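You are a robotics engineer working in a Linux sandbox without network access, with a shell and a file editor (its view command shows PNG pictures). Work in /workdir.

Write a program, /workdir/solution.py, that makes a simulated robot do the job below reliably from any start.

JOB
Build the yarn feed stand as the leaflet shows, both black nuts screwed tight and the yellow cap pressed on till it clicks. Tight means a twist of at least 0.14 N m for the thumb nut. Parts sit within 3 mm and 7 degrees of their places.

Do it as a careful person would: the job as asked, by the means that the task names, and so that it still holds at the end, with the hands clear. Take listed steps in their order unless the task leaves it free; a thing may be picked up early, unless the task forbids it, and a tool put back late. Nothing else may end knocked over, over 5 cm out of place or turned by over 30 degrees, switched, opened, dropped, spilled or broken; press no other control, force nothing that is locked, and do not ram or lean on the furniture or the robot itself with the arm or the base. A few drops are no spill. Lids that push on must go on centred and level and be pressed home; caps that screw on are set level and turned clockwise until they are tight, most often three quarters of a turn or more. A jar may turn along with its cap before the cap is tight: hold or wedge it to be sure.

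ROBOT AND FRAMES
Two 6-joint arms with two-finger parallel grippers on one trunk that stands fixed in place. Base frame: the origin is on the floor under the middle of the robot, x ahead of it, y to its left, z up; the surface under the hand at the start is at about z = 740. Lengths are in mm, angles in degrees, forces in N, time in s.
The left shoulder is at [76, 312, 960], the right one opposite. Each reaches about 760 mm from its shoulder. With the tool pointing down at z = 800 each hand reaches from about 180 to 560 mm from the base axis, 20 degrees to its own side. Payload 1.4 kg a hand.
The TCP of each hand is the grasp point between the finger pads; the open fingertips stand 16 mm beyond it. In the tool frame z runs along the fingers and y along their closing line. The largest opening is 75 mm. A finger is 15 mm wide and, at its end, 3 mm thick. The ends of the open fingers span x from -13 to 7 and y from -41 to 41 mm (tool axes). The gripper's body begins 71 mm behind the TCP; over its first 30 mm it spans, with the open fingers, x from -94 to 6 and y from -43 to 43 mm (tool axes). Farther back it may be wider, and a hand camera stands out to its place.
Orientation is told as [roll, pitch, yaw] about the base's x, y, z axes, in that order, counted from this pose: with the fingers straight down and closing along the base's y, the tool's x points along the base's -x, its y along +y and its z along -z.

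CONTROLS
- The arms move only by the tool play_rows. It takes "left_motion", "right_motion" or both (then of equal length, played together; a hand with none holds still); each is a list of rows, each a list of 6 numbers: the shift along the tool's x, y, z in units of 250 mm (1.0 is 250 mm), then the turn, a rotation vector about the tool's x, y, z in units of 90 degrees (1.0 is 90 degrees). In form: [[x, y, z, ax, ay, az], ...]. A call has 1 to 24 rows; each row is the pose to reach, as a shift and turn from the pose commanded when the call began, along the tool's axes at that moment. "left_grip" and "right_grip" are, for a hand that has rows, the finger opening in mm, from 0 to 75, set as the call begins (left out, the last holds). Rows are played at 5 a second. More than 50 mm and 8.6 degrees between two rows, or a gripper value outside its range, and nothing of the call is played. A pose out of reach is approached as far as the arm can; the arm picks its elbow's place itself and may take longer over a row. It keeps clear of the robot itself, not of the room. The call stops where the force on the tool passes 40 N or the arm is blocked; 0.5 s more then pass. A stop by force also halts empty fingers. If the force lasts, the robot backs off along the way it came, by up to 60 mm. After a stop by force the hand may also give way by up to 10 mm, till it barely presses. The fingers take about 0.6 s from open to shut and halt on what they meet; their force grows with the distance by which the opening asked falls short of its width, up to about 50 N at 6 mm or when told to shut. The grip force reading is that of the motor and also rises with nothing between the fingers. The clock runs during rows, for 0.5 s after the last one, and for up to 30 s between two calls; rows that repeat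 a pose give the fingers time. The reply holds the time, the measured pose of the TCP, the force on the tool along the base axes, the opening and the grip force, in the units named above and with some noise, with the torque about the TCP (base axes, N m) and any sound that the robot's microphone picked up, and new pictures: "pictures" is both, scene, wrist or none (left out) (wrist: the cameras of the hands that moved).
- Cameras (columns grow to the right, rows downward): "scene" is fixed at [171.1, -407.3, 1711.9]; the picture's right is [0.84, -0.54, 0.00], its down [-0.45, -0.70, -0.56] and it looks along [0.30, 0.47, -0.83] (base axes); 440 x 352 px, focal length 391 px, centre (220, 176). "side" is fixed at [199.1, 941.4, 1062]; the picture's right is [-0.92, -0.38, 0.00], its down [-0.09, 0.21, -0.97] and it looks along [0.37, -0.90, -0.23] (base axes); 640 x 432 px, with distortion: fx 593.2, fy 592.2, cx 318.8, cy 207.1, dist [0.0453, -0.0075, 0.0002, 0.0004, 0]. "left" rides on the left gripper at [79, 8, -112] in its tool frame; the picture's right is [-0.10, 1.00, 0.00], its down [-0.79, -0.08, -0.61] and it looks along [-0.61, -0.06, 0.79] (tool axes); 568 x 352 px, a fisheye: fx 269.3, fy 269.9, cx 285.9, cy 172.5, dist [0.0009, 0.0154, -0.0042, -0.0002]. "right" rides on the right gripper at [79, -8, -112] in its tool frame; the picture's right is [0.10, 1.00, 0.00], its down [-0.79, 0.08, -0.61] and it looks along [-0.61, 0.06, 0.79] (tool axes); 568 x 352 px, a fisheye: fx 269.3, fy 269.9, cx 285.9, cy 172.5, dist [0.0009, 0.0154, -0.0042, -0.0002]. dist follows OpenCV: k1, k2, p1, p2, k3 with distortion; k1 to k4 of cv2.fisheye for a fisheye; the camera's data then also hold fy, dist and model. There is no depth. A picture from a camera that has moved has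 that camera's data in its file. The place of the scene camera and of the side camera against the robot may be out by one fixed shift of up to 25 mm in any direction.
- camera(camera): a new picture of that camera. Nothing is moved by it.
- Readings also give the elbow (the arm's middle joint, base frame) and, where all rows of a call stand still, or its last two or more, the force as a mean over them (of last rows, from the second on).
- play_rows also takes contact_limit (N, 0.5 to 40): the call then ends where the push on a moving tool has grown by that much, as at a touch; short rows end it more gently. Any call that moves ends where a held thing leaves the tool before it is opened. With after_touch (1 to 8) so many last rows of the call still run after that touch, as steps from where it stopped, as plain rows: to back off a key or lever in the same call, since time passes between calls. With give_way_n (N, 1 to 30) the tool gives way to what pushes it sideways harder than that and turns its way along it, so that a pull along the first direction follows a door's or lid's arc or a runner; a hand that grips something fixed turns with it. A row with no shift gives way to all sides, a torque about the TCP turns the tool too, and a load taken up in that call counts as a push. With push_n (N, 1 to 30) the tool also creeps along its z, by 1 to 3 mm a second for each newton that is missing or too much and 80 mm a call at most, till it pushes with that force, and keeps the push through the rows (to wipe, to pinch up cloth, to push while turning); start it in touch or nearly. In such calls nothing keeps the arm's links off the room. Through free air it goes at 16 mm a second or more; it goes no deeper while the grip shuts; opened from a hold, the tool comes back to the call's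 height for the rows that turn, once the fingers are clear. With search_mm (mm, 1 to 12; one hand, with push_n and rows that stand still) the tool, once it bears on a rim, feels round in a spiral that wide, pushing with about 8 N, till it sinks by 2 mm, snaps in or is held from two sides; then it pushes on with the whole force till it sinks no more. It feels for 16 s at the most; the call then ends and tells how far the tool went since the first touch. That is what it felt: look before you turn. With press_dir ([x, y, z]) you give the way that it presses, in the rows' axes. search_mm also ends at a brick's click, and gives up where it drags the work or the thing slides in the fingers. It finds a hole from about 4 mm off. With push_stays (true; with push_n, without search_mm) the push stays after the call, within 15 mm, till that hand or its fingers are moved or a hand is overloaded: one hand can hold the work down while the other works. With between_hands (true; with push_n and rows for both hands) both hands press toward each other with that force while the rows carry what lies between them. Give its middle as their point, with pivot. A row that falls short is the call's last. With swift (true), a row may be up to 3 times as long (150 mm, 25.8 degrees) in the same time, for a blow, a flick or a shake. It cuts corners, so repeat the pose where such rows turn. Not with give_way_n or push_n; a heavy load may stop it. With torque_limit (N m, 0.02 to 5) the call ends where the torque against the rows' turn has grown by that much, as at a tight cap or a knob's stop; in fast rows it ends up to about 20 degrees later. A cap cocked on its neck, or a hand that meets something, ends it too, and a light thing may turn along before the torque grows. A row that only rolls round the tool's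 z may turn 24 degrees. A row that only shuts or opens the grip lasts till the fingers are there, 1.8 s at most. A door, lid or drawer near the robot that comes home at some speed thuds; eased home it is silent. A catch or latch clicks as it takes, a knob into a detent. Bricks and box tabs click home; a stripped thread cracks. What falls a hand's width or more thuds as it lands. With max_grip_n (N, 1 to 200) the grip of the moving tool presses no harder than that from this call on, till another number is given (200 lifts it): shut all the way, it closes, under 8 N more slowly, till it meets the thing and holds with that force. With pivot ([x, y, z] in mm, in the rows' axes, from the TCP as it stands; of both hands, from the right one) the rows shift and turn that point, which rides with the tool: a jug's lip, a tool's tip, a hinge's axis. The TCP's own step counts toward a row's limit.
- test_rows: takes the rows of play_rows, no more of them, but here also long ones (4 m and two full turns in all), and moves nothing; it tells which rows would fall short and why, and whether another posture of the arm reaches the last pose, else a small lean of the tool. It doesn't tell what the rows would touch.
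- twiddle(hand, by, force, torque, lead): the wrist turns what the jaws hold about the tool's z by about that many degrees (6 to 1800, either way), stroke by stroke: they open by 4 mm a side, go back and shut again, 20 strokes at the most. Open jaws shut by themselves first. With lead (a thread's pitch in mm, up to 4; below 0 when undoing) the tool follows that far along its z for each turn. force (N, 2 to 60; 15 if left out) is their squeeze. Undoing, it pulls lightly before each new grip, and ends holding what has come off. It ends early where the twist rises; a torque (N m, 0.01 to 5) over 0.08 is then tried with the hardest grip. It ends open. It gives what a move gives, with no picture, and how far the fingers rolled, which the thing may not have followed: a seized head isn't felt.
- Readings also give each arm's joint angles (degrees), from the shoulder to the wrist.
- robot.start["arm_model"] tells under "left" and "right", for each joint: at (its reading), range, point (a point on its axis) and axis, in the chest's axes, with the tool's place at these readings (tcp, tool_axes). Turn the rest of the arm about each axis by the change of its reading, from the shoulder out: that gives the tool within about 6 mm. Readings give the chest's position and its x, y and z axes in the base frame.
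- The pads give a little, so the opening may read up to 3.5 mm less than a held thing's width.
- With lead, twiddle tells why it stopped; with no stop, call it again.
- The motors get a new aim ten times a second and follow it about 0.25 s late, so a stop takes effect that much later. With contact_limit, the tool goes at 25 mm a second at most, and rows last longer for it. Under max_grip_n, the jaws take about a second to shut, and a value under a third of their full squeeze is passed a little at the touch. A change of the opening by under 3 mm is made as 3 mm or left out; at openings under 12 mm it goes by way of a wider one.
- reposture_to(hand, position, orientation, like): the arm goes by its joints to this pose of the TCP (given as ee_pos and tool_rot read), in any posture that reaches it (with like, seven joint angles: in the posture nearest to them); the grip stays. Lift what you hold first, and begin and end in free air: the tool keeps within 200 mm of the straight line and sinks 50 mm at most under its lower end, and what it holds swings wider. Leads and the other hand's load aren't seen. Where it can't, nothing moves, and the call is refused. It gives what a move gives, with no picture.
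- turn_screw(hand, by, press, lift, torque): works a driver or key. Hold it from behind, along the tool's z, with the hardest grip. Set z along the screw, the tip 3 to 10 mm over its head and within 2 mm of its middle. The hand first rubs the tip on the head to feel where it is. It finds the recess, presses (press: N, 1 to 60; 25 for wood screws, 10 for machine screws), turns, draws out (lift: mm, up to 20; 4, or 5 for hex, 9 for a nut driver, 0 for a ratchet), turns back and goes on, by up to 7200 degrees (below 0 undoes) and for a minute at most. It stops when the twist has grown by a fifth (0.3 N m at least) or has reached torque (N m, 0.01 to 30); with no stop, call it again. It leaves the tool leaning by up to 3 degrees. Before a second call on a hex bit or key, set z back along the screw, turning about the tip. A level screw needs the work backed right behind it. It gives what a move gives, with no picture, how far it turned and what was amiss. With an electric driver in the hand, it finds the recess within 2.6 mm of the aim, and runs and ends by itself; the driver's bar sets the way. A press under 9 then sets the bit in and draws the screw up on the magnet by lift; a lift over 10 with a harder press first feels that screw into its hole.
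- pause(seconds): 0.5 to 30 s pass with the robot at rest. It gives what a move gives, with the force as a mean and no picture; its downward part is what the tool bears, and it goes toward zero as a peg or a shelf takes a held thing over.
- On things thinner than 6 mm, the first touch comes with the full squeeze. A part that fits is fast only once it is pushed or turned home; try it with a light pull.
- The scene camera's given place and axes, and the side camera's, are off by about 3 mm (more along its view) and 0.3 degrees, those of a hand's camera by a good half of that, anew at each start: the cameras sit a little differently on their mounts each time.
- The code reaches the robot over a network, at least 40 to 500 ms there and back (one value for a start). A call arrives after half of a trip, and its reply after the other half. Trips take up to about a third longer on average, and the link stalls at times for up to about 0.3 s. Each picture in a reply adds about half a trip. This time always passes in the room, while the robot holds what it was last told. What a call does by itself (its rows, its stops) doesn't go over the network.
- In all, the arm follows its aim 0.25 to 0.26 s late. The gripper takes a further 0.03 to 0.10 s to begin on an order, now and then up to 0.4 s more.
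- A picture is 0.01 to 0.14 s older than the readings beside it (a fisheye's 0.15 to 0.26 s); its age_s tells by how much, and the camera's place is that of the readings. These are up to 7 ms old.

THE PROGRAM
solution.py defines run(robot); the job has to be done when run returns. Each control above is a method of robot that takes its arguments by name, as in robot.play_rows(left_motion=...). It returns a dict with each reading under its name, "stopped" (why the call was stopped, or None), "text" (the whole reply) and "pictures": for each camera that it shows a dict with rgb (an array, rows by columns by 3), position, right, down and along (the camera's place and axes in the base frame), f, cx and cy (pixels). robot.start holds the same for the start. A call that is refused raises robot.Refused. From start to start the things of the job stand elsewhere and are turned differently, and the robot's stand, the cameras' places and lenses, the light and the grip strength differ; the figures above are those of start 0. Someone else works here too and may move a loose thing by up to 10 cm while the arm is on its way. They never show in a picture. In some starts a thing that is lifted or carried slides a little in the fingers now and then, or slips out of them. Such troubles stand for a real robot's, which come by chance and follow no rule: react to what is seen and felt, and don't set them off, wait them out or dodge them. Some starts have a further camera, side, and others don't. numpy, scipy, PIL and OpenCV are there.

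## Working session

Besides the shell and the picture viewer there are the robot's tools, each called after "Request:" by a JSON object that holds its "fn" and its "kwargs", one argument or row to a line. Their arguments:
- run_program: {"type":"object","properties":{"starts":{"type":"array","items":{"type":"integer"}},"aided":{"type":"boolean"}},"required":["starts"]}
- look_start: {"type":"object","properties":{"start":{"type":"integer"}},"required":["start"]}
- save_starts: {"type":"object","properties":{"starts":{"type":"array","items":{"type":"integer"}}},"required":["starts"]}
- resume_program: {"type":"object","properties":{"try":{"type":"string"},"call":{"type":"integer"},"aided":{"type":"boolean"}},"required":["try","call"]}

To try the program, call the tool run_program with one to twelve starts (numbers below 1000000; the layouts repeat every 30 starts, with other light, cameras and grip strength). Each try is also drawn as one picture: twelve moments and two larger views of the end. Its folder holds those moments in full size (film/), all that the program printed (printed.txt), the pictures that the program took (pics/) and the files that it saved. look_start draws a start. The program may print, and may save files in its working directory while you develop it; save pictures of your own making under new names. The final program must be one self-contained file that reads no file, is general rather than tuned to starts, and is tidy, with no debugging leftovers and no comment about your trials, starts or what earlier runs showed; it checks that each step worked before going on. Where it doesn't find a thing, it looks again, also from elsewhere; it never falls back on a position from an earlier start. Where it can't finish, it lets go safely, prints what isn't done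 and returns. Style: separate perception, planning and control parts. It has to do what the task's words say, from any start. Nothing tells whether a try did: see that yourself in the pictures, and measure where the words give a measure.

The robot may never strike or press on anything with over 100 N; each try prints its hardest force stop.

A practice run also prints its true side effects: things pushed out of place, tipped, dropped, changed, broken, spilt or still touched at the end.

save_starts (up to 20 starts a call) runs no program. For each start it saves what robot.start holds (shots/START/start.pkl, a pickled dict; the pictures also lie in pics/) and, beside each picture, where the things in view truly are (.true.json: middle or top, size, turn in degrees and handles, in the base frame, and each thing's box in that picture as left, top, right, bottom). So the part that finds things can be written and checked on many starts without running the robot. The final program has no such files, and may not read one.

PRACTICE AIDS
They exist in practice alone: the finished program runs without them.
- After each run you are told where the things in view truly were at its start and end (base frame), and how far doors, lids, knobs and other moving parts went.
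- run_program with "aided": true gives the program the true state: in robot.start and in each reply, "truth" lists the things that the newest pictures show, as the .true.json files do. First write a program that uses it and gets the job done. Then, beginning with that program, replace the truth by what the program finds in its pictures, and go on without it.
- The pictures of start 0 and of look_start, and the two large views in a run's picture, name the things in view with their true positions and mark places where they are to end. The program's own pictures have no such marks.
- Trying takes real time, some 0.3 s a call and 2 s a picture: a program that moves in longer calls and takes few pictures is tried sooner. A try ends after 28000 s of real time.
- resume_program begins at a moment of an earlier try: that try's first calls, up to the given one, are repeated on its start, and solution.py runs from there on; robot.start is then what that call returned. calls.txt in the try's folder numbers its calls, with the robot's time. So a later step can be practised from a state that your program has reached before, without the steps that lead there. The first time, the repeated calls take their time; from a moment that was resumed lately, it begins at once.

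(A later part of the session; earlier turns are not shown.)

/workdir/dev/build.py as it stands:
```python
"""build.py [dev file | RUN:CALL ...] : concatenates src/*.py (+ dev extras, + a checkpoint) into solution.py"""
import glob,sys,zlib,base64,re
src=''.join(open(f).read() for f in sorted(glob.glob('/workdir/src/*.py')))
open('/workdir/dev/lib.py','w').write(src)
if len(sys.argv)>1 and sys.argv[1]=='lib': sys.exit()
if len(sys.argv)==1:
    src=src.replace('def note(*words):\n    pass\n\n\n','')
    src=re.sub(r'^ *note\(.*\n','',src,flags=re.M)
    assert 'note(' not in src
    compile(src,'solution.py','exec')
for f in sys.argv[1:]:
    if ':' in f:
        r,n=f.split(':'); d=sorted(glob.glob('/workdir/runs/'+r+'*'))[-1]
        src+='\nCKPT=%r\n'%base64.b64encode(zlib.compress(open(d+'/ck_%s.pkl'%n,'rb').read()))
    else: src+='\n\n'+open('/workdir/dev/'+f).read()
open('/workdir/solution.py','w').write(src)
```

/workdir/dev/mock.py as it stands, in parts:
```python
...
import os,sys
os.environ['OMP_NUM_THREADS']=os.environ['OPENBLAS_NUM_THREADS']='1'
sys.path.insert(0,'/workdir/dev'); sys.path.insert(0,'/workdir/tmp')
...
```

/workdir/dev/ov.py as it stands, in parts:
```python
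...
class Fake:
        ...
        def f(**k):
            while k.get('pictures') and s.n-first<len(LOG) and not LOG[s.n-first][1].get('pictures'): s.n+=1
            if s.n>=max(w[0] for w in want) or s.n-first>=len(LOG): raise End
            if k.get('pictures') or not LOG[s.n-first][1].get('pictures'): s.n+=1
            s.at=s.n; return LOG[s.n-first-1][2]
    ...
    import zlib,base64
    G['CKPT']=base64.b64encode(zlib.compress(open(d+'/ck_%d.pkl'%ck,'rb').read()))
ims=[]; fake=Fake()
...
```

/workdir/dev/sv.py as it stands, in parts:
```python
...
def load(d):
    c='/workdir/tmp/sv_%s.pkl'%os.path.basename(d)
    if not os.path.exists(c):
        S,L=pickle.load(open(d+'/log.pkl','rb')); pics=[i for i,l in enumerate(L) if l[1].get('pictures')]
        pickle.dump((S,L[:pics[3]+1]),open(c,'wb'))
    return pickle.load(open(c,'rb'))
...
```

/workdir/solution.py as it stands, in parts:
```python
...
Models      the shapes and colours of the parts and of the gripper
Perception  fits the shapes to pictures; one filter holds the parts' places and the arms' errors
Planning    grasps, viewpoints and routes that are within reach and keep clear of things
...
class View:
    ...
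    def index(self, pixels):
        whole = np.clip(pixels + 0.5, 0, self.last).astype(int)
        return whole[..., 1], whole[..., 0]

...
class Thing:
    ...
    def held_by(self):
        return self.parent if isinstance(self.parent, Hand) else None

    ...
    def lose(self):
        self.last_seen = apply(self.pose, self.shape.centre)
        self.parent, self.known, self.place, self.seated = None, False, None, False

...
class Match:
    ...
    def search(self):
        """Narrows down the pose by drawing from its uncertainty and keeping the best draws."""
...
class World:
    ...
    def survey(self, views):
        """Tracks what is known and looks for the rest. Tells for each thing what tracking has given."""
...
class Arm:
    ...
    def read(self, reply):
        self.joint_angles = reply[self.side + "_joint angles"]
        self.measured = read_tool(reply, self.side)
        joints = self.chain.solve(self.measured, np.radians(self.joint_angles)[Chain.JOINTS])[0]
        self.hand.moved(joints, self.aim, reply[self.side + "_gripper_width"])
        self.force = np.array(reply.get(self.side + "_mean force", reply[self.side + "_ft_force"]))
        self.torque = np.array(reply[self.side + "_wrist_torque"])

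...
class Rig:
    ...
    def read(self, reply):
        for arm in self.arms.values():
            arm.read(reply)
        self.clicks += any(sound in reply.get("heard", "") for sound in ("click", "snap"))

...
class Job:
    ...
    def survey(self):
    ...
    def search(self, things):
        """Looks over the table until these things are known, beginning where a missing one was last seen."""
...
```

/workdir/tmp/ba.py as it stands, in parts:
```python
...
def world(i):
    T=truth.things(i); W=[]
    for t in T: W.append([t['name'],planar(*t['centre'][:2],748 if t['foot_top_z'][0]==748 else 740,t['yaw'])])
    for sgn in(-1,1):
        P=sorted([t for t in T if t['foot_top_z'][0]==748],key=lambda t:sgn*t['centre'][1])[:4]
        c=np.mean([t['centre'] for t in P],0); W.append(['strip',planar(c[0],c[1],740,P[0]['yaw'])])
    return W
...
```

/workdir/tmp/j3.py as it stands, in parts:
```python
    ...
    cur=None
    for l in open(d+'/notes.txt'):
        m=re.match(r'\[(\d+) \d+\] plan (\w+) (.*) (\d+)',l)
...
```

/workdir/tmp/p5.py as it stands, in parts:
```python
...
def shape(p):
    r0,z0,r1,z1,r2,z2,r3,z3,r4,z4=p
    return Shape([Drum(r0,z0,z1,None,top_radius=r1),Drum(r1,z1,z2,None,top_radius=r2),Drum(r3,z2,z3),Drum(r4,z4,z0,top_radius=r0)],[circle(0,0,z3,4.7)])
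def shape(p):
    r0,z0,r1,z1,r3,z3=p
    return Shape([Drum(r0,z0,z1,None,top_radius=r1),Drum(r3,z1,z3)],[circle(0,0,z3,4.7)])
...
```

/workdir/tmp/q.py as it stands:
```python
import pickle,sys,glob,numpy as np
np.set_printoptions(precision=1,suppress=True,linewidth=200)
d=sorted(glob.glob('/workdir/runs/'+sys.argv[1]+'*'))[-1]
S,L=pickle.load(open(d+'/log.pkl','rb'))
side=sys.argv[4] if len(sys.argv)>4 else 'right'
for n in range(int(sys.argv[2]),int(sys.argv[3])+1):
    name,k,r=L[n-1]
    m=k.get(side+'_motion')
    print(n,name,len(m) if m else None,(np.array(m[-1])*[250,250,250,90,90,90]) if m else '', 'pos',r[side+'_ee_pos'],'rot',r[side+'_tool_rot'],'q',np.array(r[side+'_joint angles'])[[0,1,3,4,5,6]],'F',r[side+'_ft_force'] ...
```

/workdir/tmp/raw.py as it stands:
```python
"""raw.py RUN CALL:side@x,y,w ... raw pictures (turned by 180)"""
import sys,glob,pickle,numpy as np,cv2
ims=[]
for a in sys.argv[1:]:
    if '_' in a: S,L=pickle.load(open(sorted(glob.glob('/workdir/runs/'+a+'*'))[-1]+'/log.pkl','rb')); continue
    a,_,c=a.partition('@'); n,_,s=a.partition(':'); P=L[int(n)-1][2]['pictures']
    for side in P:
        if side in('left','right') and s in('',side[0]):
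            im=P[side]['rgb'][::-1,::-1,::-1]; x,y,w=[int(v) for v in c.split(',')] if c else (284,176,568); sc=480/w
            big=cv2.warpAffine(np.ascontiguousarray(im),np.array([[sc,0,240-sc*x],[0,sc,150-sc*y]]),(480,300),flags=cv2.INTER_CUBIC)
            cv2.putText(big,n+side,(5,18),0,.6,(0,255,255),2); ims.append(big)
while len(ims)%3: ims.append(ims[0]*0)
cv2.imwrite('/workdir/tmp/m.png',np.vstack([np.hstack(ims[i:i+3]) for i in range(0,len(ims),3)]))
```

```bash
cd /workdir && python3 dev/build.py harness.py && cat > dev/refind.py <<'EOF'
"""refind.py RUN KIND NVIEWS : from the drop's checkpoint on, feeds the logged pictures to the present code"""
import sys,glob,pickle,os,zlib,base64,re,time
os.environ['OMP_NUM_THREADS']=os.environ['OPENBLAS_NUM_THREADS']='1'
import numpy as np
d=sorted(glob.glob('/workdir/runs/'+sys.argv[1]+'*'))[-1]; kind=sys.argv[2]
S,LOG=pickle.load(open(d+'/log.pkl','rb')); G={}; os.makedirs('/tmp/rp',exist_ok=True); os.chdir('/tmp/rp')
exec(compile(open('/workdir/solution.py').read(),'solution.py','exec'),G)
txt=open(d+'/notes.txt').read(); ck=int(re.search(r'\[(\d+) \d+\] checkpoint dropped',txt[txt.index('DROP '+kind):]).group(1))
class R: start=S; Refused=Exception
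G['CUR'][0]=G['Logged'](R()); G['CKPT']=base64.b64encode(zlib.compress(open(d+'/ck_%d.pkl'%ck,'rb').read())); j=G['restore']()
th=[t for t in j.world.things if t.held_by()][0]; th.lose(); k=0
for n in range(ck,len(LOG)):
    r=LOG[n][2]
    for a in j.arms.values(): a.aim=np.radians(r[a.side+'_joint angles'])[[0,1,3,4,5,6]]
    j.rig.read(r)
    if r.get('pictures'):
        t=time.time(); views=[G['View'](r['pictures'][a.side],a.hand) for a in j.arms.values() if a.side in r['pictures']]
        s=j.world.survey(views).get(th); k+=1
        print(n+1,s,*((G['apply'](th.pose,th.shape.centre).round(1),'lean %.0f'%(G['lean_of'](th.pose)*57.3),'verified' if th.only_from is None else '') if th.known else ()),'%.1fs'%(time.time()-t))
        if k>=int(sys.argv[3]): break
EOF
for a in "224 tension" "228 tension" "228 wax" "223 guide" "229 guide"; do echo "== $a"; python3 dev/refind.py 027_start$a 7 2>&1 | tail -7; done
```

```text
== 224 tension
33 True [437.9 247.5 748.6] lean 23  1.1s
35 True [436.1 247.8 750.5] lean 23 verified 0.3s
37 True [436.4 247.6 750.5] lean 23 verified 0.2s
39 True [436.6 247.6 750.6] lean 23 verified 0.2s
41 True [436.5 247.7 750.6] lean 23 verified 0.3s
43 None [436.1 248.  750.6] lean 23 verified 0.1s
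45 None [436.2 247.9 750.6] lean 23 verified 0.2s
== 228 tension
33 True [475.4 299.4 748.2] lean 20  1.0s
35 True [474.  299.2 749.6] lean 20 verified 0.2s
37 True [473.7 299.5 749.6] lean 20 verified 0.2s
39 True [473.4 299.6 749.8] lean 20 verified 0.3s
41 True [473.2 299.5 749.7] lean 20 verified 0.3s
43 None [472.9 299.8 749.7] lean 20 verified 0.2s
45 None [472.5 300.2 749.7] lean 20 verified 0.1s
== 228 wax
143 True [482.3 223.9 749. ] lean 17  1.1s
145 True [481.9 224.1 749.3] lean 18 verified 0.5s
147 True [481.5 224.3 749.5] lean 17 verified 0.4s
149 None [481.3 224.5 749.6] lean 17 verified 0.5s
151 True [481.4 224.5 749.4] lean 18 verified 0.5s
153 None [481.4 224.5 749.4] lean 18 verified 0.4s
155 True [480.7 225.1 750. ] lean 17 verified 0.5s
== 223 guide
216 None 1.2s
218 None 1.5s
220 None 1.4s
223 None 0.7s
226 None 1.2s
229 None 1.7s
232 None 1.3s
== 229 guide
228 None 1.6s
230 None 1.5s
233 None 1.4s
236 None 1.0s
238 None 0.8s
240 None 1.3s
243 None 1.2s
```

```bash
cd /workdir && python3 tmp/raw.py 027_start223 216 218 220 027_start229 228 233 238
```

```text
(no output)
```

View /workdir/tmp/m.png

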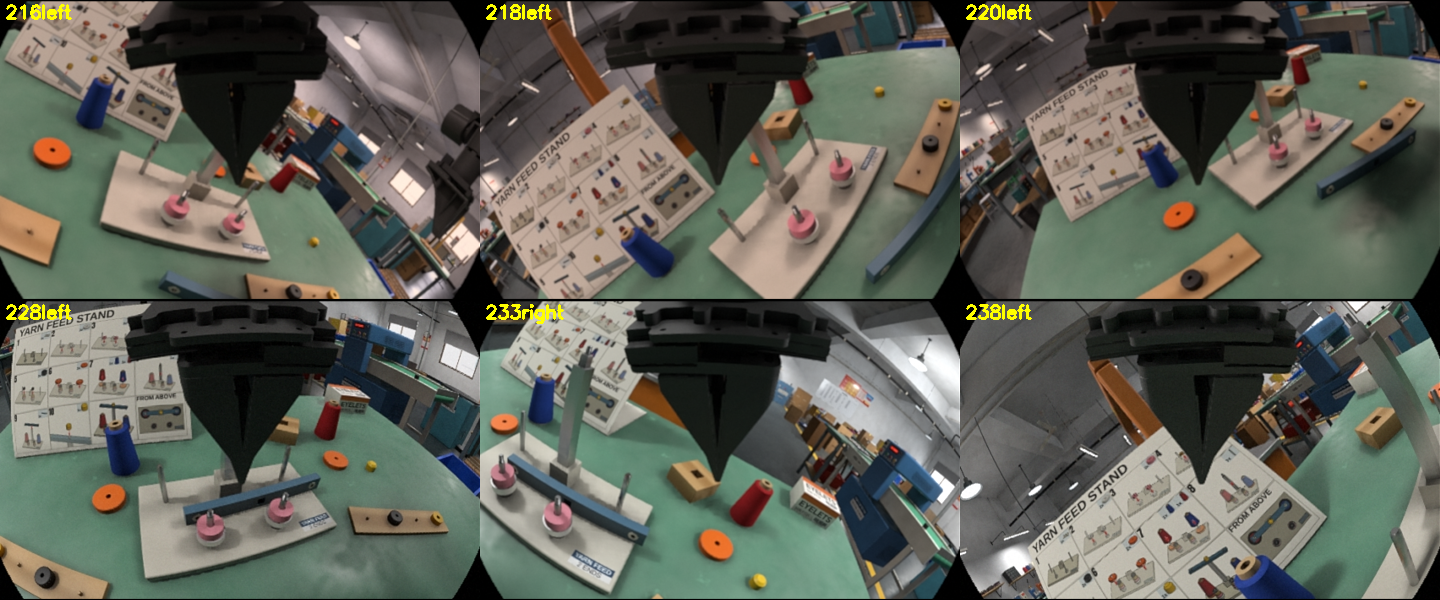

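```bash
cd /workdir && pgrep -af "ov.py" | wc -l; cat > tmp/aud2.py <<'EOF'
import pickle,glob,numpy as np
np.set_printoptions(precision=2,suppress=True,linewidth=200)
A=[(f[-7:-4],)+a for f in glob.glob('/workdir/tmp/aud_025*.pkl') for a in pickle.load(open(f,'rb'))]
for k in sorted(set(a[1] for a in A)):
    r=[a for a in A if a[1]==k]; x=np.array([a[4:] for a in r],float); near=x[:,5]<230; good=x[:,1]>.62
    low=good&near&(x[:,2]<.35)
    print('%-13s n %d fail %.2f near %d nearfail %.2f lowcol %d'%(k,len(r),1-x[:,0].mean(),near.sum(),1-x[near,0].mean() if near.any() else 0,low.sum()),'edge',np.percentile(x[near,1],[2,10,50]) if near.any() else '', 'lowcol hsv',np.percentile(x[low,6:],[10,50,90],axis=0).T.round(2).tolist() if low.any() else '')
EOF
python3 tmp/aud2.py
```

```text
1
base          n 377 fail 0.00 near 48 nearfail 0.00 lowcol 0 edge [0.8  0.82 0.86] lowcol hsv 
block         n 272 fail 0.00 near 5 nearfail 0.00 lowcol 0 edge [0.91 0.91 0.91] lowcol hsv 
blue cone     n 275 fail 0.03 near 40 nearfail 0.00 lowcol 0 edge [0.72 0.76 0.82] lowcol hsv 
brass weight  n 452 fail 0.00 near 134 nearfail 0.00 lowcol 0 edge [0.73 0.83 0.9 ] lowcol hsv 
cap           n 272 fail 0.00 near 71 nearfail 0.00 lowcol 0 edge [0.63 0.73 0.93] lowcol hsv 
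cone seat     n 498 fail 0.00 near 63 nearfail 0.00 lowcol 0 edge [0.63 0.67 0.75] lowcol hsv 
guide bar     n 282 fail 0.00 near 70 nearfail 0.00 lowcol 9 edge [0.72 0.79 0.86] lowcol hsv [[181.99, 183.89, 185.09], [0.21, 0.22, 0.41], [0.19, 0.25, 0.26]]
mast          n 272 fail 0.02 near 32 nearfail 0.00 lowcol 0 edge [0.84 0.86 0.91] lowcol hsv 
red cone      n 305 fail 0.03 near 47 nearfail 0.00 lowcol 0 edge [0.6  0.7  0.79] lowcol hsv 
strip         n 452 fail 0.00 near 98 nearfail 0.01 lowcol 0 edge [0.91 0.94 0.99] lowcol hsv 
tension disc  n 219 fail 0.00 near 64 nearfail 0.00 lowcol 7 edge [0.74 0.81 0.89] lowcol hsv [[35.65, 40.67, 71.14], [0.03, 0.09, 0.12], [0.37, 0.42, 0.53]]
thumb nut     n 619 fail 0.00 near 291 nearfail 0.01 lowcol 8 edge [0.52 0.65 0.74] lowcol hsv [[67.02, 70.66, 74.88], [0.04, 0.04, 0.04], [0.73, 0.73, 0.74]]
wax ring      n 361 fail 0.00 near 106 nearfail 0.00 lowcol 0 edge [0.72 0.82 0.91] lowcol hsv 
```

```bash
cd /workdir && n(){ sed -n "/$2/,\$p" runs/027_start$1/notes.txt | grep -v "search\|lifted\|taker\|verify" | sed 's/np.float64//g' | cut -c1-${4:-100} | head -$3; }; echo == 234; n 234 "DROP wax" 22 | tail -18; echo ...; n 234 "DROP guide" 20 | tail -16; echo == 224;  n 224 "checkpoint cap held" 40 | tail -34 | grep -v "entered"
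```

```text
== 234
[106 232] FOUND wax ring [472. 274. 755.]
[108 237] shifted left strip [-0.6  1.9  0.   0.   0.  -0.9] 0.67 21
[108 237] shifted left thumb nut [-2.4  0.8  0.   0.   0.   0. ] 0.47 13
[108 237] aside wax ring [502.92 255.07 755.  ]
[108 237] plan left wax ring 98
[112 276] take wax ring [-5.04  0.52 -5.16]
[114 280] shifted left blue cone [3.4 0.9 0.  0.  0.  0. ] 0.58 3
[114 280] take wax ring [-4.57 -0.19 -5.21]
[116 285] take wax ring [-4.97 -0.93 -4.93]
[118 290] take wax ring [-4.08 -1.38 -4.88]
[120 295]   shut False 11.6 [15.53 -2.14  7.79]
[120 295] TROUBLE the fingers did not get the wax ring
[124 301] aside wax ring [500.   255.85 755.  ]
[124 301] plan left wax ring 100
[126 329] LOST wax ring [473. 269. 755.]
[126 329] TROUBLE the wax ring is not where it was
[132 339] shifted left blue cone [-1.7 -2.3 -0.   0.   0.   0. ] 0.97 43
[132 339] FOUND wax ring [467. 274. 755.]
...
[271 661] FOUND guide bar [404. 103. 740.]
[271 661] plan left guide bar 4
[275 672] take guide bar [ 0.01  0.17 -8.23]
[277 676] take guide bar [-2.23 -1.96 -8.15]
[279 681] take guide bar [-0.37 -0.84 -8.28]
[281 685] take guide bar [-0.82 -1.78 -8.2 ]
[284 690]   shut True 0.0 [44.14  6.35 27.19]
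[284 690] TROUBLE the fingers did not get the guide bar
[288 696] plan left guide bar 4
[292 704] take guide bar [ 0.62 -0.03 -8.46]
[294 708] take guide bar [-1.31 -2.88 -8.68]
[296 713] take guide bar [-2.1   0.66 -8.45]
[298 718] take guide bar [ 0.31 -1.73 -8.8 ]
[301 722]   shut True 0.0 [ 43.9  -12.72  26.45]
[301 722] TROUBLE the fingers did not get the guide bar
[305 729] plan left guide bar 4
== 224
[490 1180] checkpoint cap held
[493 1188]   press 4 [-1.4 -0.6  6. ] [ 0.04  0.04 -0.03]
[494 1189]   press 6 [-1.7 -0.9  7.4] [0.05 0.07 0.01]
[495 1190]   press 8 [-3.1 -1.6 10.2] [ 0.06  0.05 -0.03]
[496 1192]   press 10 [-0.8  0.  12.5] [ 0.02  0.03 -0.01]
[497 1193]   press 12 [-1.6 -1.4 14.4] [ 0.    0.05 -0.02]
[498 1195]   press 14 [-1.7 -1.1 14.2] [0.04 0.02 0.02]
[499 1196] STOPPED stopped in row 4 (right hand): the arm was blocked; the commanded pose
[501 1198]   press 16 [0.5 0.1 0.5] [-0.07  0.   -0.01]
[503 1200] held cap True True [10.54  1.84  6.69] 21.2 0.47
[503 1200] check on [-0.25 -0.54  3.19]
[507 1206] confirm True [0.13 0.22 2.65] 0.3
[507 1206] TROUBLE the cap has not clicked
[512 1213] confirm True [0.22 0.38 2.65] 0.3
[518 1230] take cap [ 2.38 -2.5   1.95]
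[520 1234] take cap [-1.43 -1.79  1.44]
[522 1239] take cap [-4.47 -1.86 -1.52]
[524 1244] take cap [ 1.71 -2.28  0.82]
[526 1248]   press 4 [-2.8 -1.7  4.8] [-0.04 -0.02  0.02]
[527 1249]   press 6 [-4.2 -2.2  6.6] [-0.01  0.    0.02]
[528 1250]   press 8 [-3.2 -2.5 10. ] [-0.06  0.01 -0.01]
[529 1251]   press 10 [ 0.   0.6 13.8] [-0.04  0.05 -0.04]
[530 1252]   press 12 [-1.4 -0.6 14.3] [-0.04  0.02  0.01]
[531 1254]   press 14 [-3.9 -1.4 15.5] [-0.02  0.    0.01]
[532 1255]   press 16 [-1.7 -0.2 18.3] [0.   0.01 0.  ]
[533 1256] HEARD snap
[533 1256]   press 18 [-3.4 -1.3 19.3] [-0.05 -0.08  0.03]
[537 1263] confirm True [-0.06  0.03  1.6 ] 0.7
[537 1263] DONE
```

```bash
cd /workdir && n(){ sed -n "/$2/,\$p" runs/027_start$1/notes.txt | grep -v "search\|lifted\|taker\|verify" | sed 's/np.float64//g' | cut -c1-${4:-100} | head -$3; }; n 226 "DROP guide" 100 | grep -v "reach\|take " | awk 'NR<30 || NR%3==0' | tail -45
```

```text
[224 537] meeting [420. 180. 950.] -80 [37.81 -3.71  6.45  0.66 -1.82 -1.82]
[229 561] held guide bar True True [19.2  -0.26 16.77] 23.2 0.48
[234 571]   shut 12.7
[237 575] held guide bar False True [25.44  9.87 26.45] 12.7 2.9
[240 585] held guide bar True True [28.8   0.75 25.29] 12.7 0.97
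[244 600] held guide bar True True [27.94 -0.32 22.32] 12.7 1.06
[246 606] held guide bar True True [29.18 -0.59 19.69] 12.7 0.92
[246 606] checkpoint guide bar held
[247 610]    entered? [-0.7   1.93] -5.3 -5.3 [-0.6 -0.6  1.6]
[248 615]    entered? [-0.87 -0.44] -5.3 -5.3 [0.7 0.9 0.9]
[249 621]    entered? [-2.6  -3.03] -5.3 -5.3 [ 0.2 -0.2  1.6]
[251 626] LOST brass weight [ 423. -347.  748.]
[251 626] held guide bar True True [29.72 -0.95 18.82] 12.7 0.87
[252 630]    entered? [1.1  0.95] -5.3 -5.3 [-0.6  0.3  0.3]
[253 636]    entered? [-1.58 -2.28] -5.0 -5.0 [-0.2 -1.2  2.3]
[254 642]    entered? [3.4  1.51] -4.7 -4.7 [-1.7 -0.9  2.5]
[257 649] shifted left guide bar [-4.6  4.5 -0.7  0.9 -1.5  1.7] 0.64 23
[257 649] held guide bar True True [30.48 -2.14 24.94] 12.7 1.02
[258 653]    entered? [0.84 0.51] -3.8 -3.8 [-0.7 -0.4  1.5]
[259 659]    entered? [1.75 1.35] -3.4 -3.4 [-1.2 -1.2  2.1]
[261 666]    entered? [-3.45 -3.44] 4.0 4.8 [ 0.29 -0.16 -0.36]
[262 669]    tenon [-3.69 -2.81] -4.8 [-2.3  -0.58  2.27]
[263 674]    rub [-1.88 -3.46] -2.3 [-2.6  0.1  1.8]
[266 683]    tenon [-0.66 -1.6 ] -2.8 [0.17 0.25 0.  ]
[269 693]    tenon [-1.28 -2.1 ] -2.4 [ 1.72  0.65 -1.9 ]
[272 706]    rub [-2.69 -4.56] -1.7 [-1.2  0.1  1.7]
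[275 714] held guide bar True True [28.62 -3.19 25.15] 12.7 0.91
[278 724]    tenon [-2.36 -3.45] -1.9 [ 1.    0.8  -1.99]
[281 737]    rub [-0.26 -2.16] -2.1 [-1.6 -0.3  2.9]
[284 746]    rub [-3.7  -4.55] -1.4 [-1.9 -0.1  2.1]
[287 756]    tenon [-1.39 -2.55] -2.0 [ 0.06  0.18 -1.14]
[289 762] TROUBLE the bar does not go over the tenon
[301 788] held guide bar True True [29.75 -2.95 25.32] 12.7 0.94
[304 797]    entered? [1.15 1.97] -3.1 -3.1 [-1.4 -0.5  1.1]
[308 813] held guide bar True True [29.95 -3.17 25.54] 12.7 0.85
[311 828]    entered? [-2.34 -1.93] -2.8 -2.8 [-0.5  0.1  2.8]
[316 841]    tenon [-0.37  0.23] -4.1 [-2.69 -0.73  2.27]
[319 854]    rub [0.81 0.8 ] -4.0 [-0.8 -0.3  1.9]
[322 862] held guide bar True True [28.66 -3.4  24.98] 12.7 0.72
[325 872]    tenon [ 0.34 -1.32] -0.4 [ 0.25  0.37 -2.21]
[328 885]    rub [-0.69 -2.64] 0.7 [-1.7  0.5  3.1]
[331 894]    rub [-2.27 -2.43] 0.7 [-2.4  0.7  3. ]
[334 903]    tenon [-1.96 -2.29] 0.6 [-1.82  1.15 -1.71]
[337 912]    tenon [-1.45 -2.17] -0.0 [-0.93  1.08 -2.48]
[340 926]    rub [-1.26 -1.65] -0.0 [-2.   0.5  1.3]
```

```bash
cd /workdir && sed -n '/\[224 537\] meeting/,/246 606/p' runs/027_start226/notes.txt | cut -c1-110; for f in runs/025_*/notes.txt runs/027_*/notes.txt; do echo -n "${f:5:12} "; sed -n '/meeting/,/checkpoint guide bar held/p' $f | awk '/  shut /{s=1} s' | grep "held guide" | sed 's/.*\[ *\([-0-9.]*\)  *\([-0-9.]*\)  *\([-0-9.]*\) *\].*/\2/' | head -5 | tr '\n' ' '; echo -n " | ent "; sed -n '/checkpoint guide bar held/,/checkpoint cap right/p' $f | grep -c "entered"| tr '\n' ' ';  sed -n '/checkpoint guide bar held/,/checkpoint cap right/p' $f | grep -c "tenon"; done
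```

```text
[224 537] meeting [420. 180. 950.] -80 [37.81 -3.71  6.45  0.66 -1.82 -1.82]
[229 561] held guide bar True True [19.2  -0.26 16.77] 23.2 0.48
[231 565]   reach [ -0.37  -0.2  -25.77] [-0.12  0.05  0.09]
[233 568]   reach [ 0.04  0.75 -0.7 ] [-0.23  0.25  0.08]
[234 571]   shut 12.7
[237 575] held guide bar False True [25.44  9.87 26.45] 12.7 2.9
[240 585] held guide bar True True [28.8   0.75 25.29] 12.7 0.97
[244 600] held guide bar True True [27.94 -0.32 22.32] 12.7 1.06
[246 606] held guide bar True True [29.18 -0.59 19.69] 12.7 0.92
025_start180 6.41 6.72 6.78  | ent 1 1
025_start182 5.69 5.72 5.71  | ent 1 3
025_start184 0.12 -0.02 5.89 5.57  | ent 17 14
025_start186 -0.21 -0.33 6.56 6.59  | ent 1 1
025_start189 6.99 7.29 7.27  | ent 1 2
025_start191 7.07 7.17 7.21  | ent 1 3
025_start193 -5.52 -6.13 -6.24  | ent 1 1
025_start197 -5.67 -6.2 -6.35  | ent 1 2
025_start201 -6.56 -6.54 -6.29  | ent 1 3
025_start203 6.21 6.63 6.74  | ent 1 1
025_start205 -6.09 -6.39 -6.36  | ent 1 1
025_start208 5.53 5.62 5.61  | ent 6 1
027_start223 -5.39  | ent 0 0
027_start224 -6.47 0.16 6.08 6.45 6.5  | ent 18 3
027_start225 -5.95 -0.21 -6.48 -6.47 -6.5  | ent 1 1
027_start226 -6.51 -0.26 9.87 0.75 -0.32  | ent 23 33
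027_start227 -1.82 0.21 0.11 0.07 0.27  | ent 0 0
027_start228 -6.23  | ent 0 0
027_start229 -6.38  | ent 0 0
027_start234 -6.31 -0.16 6.07 6.59 6.78  | ent 1 3
```

```bash
cd /workdir && sed -n '/checkpoint guide bar held/,/checkpoint cap right/p' runs/027_start224/notes.txt | cut -c1-100 | head -36; sed -n '/meeting/,/checkpoint guide bar held/p' runs/027_start224/notes.txt | grep meeting | tail -1;  python3 tmp/q.py 027_start224 $(grep "checkpoint guide bar held" runs/027_start224/notes.txt | sed 's/\[\([0-9]*\).*/\1 \1/') right | cut -c1-200
```

```text
[357 806] checkpoint guide bar held
[358 810]    entered? [1.33 1.16] 0.1 0.1 [-1.1 -1.7  0.9]
[359 815]    entered? [-0.75 -0.21] 0.5 0.5 [-1.2 -1.7  2.1]
[360 820]    entered? [-0.6   0.31] 0.5 0.5 [-0.3 -0.6  2.2]
[362 825] held guide bar True True [ 44.59   6.54 -34.68] 12.8 0.46
[363 829]    entered? [-0.11  0.23] 0.3 0.3 [-2.5 -1.7  0.3]
[364 835]    entered? [0.81 0.13] 0.5 0.5 [ 0.4 -1.1  2.1]
[365 840]    entered? [ 0.97 -0.94] 0.5 0.5 [-1.7 -0.7  1.3]
[368 846] held guide bar True True [ 44.26   6.65 -34.43] 12.8 0.58
[369 850]    entered? [0.17 0.54] 0.1 0.1 [-1.4 -1.1  0.9]
[370 856]    entered? [0.91 0.7 ] 0.7 0.7 [ 0.7 -1.1  1.9]
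[371 861]    entered? [ 0.34 -1.04] 0.7 0.7 [ 0.1 -1.4  1.9]
[373 866] held guide bar True True [ 44.23   6.71 -34.46] 12.8 0.58
[374 870]    entered? [-0.14 -0.44] 0.3 0.3 [-1.1 -0.1 -0.5]
[375 875]    entered? [ 1.26 -0.25] 0.7 0.7 [-0.1 -1.   1.7]
[376 881]    entered? [ 1.7  -1.58] 0.7 0.7 [-1.6 -1.4  1.8]
[379 888] held guide bar True True [ 44.57   6.7  -34.82] 12.8 0.56
[380 892]    entered? [0.84 1.46] 0.4 0.4 [-1.2 -0.7  0.5]
[381 898]    entered? [0.46 0.12] 0.5 0.5 [ 0.4 -0.8  1.3]
[382 903]    entered? [-0.61 -1.39] 0.5 0.5 [-1.1 -0.5  1.1]
[384 908] held guide bar True True [ 44.59   6.76 -34.84] 12.8 0.56
[385 912]    entered? [-0.27 -0.55] -0.2 -0.2 [-1.5 -1.3 -0.1]
[386 917]    entered? [-0.16 -0.34] 0.4 0.4 [-0.4 -0.4  1.4]
[387 922]    entered? [ 2.51 -0.73] 9.5 9.5 [-0.4 -0.7 -0.1]
[388 924]    tenon [0.01 0.26] -0.6 [-2.3  -2.27  1.81]
[389 930]    rub [ 1.17 -0.29] -0.6 [ 0.1 -0.2  1.4]
[390 931]    tenon [ 0.55 -0.06] -1.1 [-1.36 -0.94  0.97]
[391 936]    rub [-0.53  0.21] -0.4 [ 0.1 -1.1  1.6]
[392 938]    tenon [-0.57  0.14] -0.9 [-0.79 -0.72  0.92]
[393 943]    rub [ 1.41 -1.18] 11.7 [-0.2 -0.3  0.5]
[394 945]    lower [0.27 0.4  0.75] [-1.77 -2.11  2.23]
[396 947] held guide bar True True [ 44.32   6.8  -34.63] 12.8 0.37
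[396 947] check on [0.57 0.29 0.8 ]
[400 953] confirm True [0.28 0.25 0.47] 0.3
[400 953] checkpoint cap right
[336 738] meeting [360. 180. 950.] 140 [54.66  2.42  6.45 -0.66  1.82 -1.82]
357 play_rows 2 [0. 0. 0. 0. 0. 0.] pos [526.4, 86.4, 971.5] rot [-93.2, 2.2, 128.7] q [ 45.7  44.5 108.7 -66.4  96.9 -92.6] F [-1.3, -0.6, 0.7] 
```

```bash
cd /workdir; ls; wc -l src/*.py; ls runs 2>/dev/null | tail -5; cat dev/build.py
```

```text
dev
pics
runs
shots
solution.py
src
start0
tmp
   248 src/a_geometry.py
   146 src/b_models.py
   686 src/c_perception.py
   360 src/d_planning.py
   219 src/e_control.py
   624 src/f_job.py
  2283 total
027_start226
027_start227
027_start228
027_start229
027_start234
"""build.py [dev file | RUN:CALL ...] : concatenates src/*.py (+ dev extras, + a checkpoint) into solution.py"""
import glob,sys,zlib,base64,re
src=''.join(open(f).read() for f in sorted(glob.glob('/workdir/src/*.py')))
open('/workdir/dev/lib.py','w').write(src)
if len(sys.argv)>1 and sys.argv[1]=='lib': sys.exit()
if len(sys.argv)==1:
    src=src.replace('def note(*words):\n    pass\n\n\n','')
    src=re.sub(r'^ *note\(.*\n','',src,flags=re.M)
    assert 'note(' not in src
    compile(src,'solution.py','exec')
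for f in sys.argv[1:]:
    if ':' in f:
        r,n=f.split(':'); d=sorted(glob.glob('/workdir/runs/'+r+'*'))[-1]
        src+='\nCKPT=%r\n'%base64.b64encode(zlib.compress(open(d+'/ck_%s.pkl'%n,'rb').read()))
    else: src+='\n\n'+open('/workdir/dev/'+f).read()
open('/workdir/solution.py','w').write(src)
```

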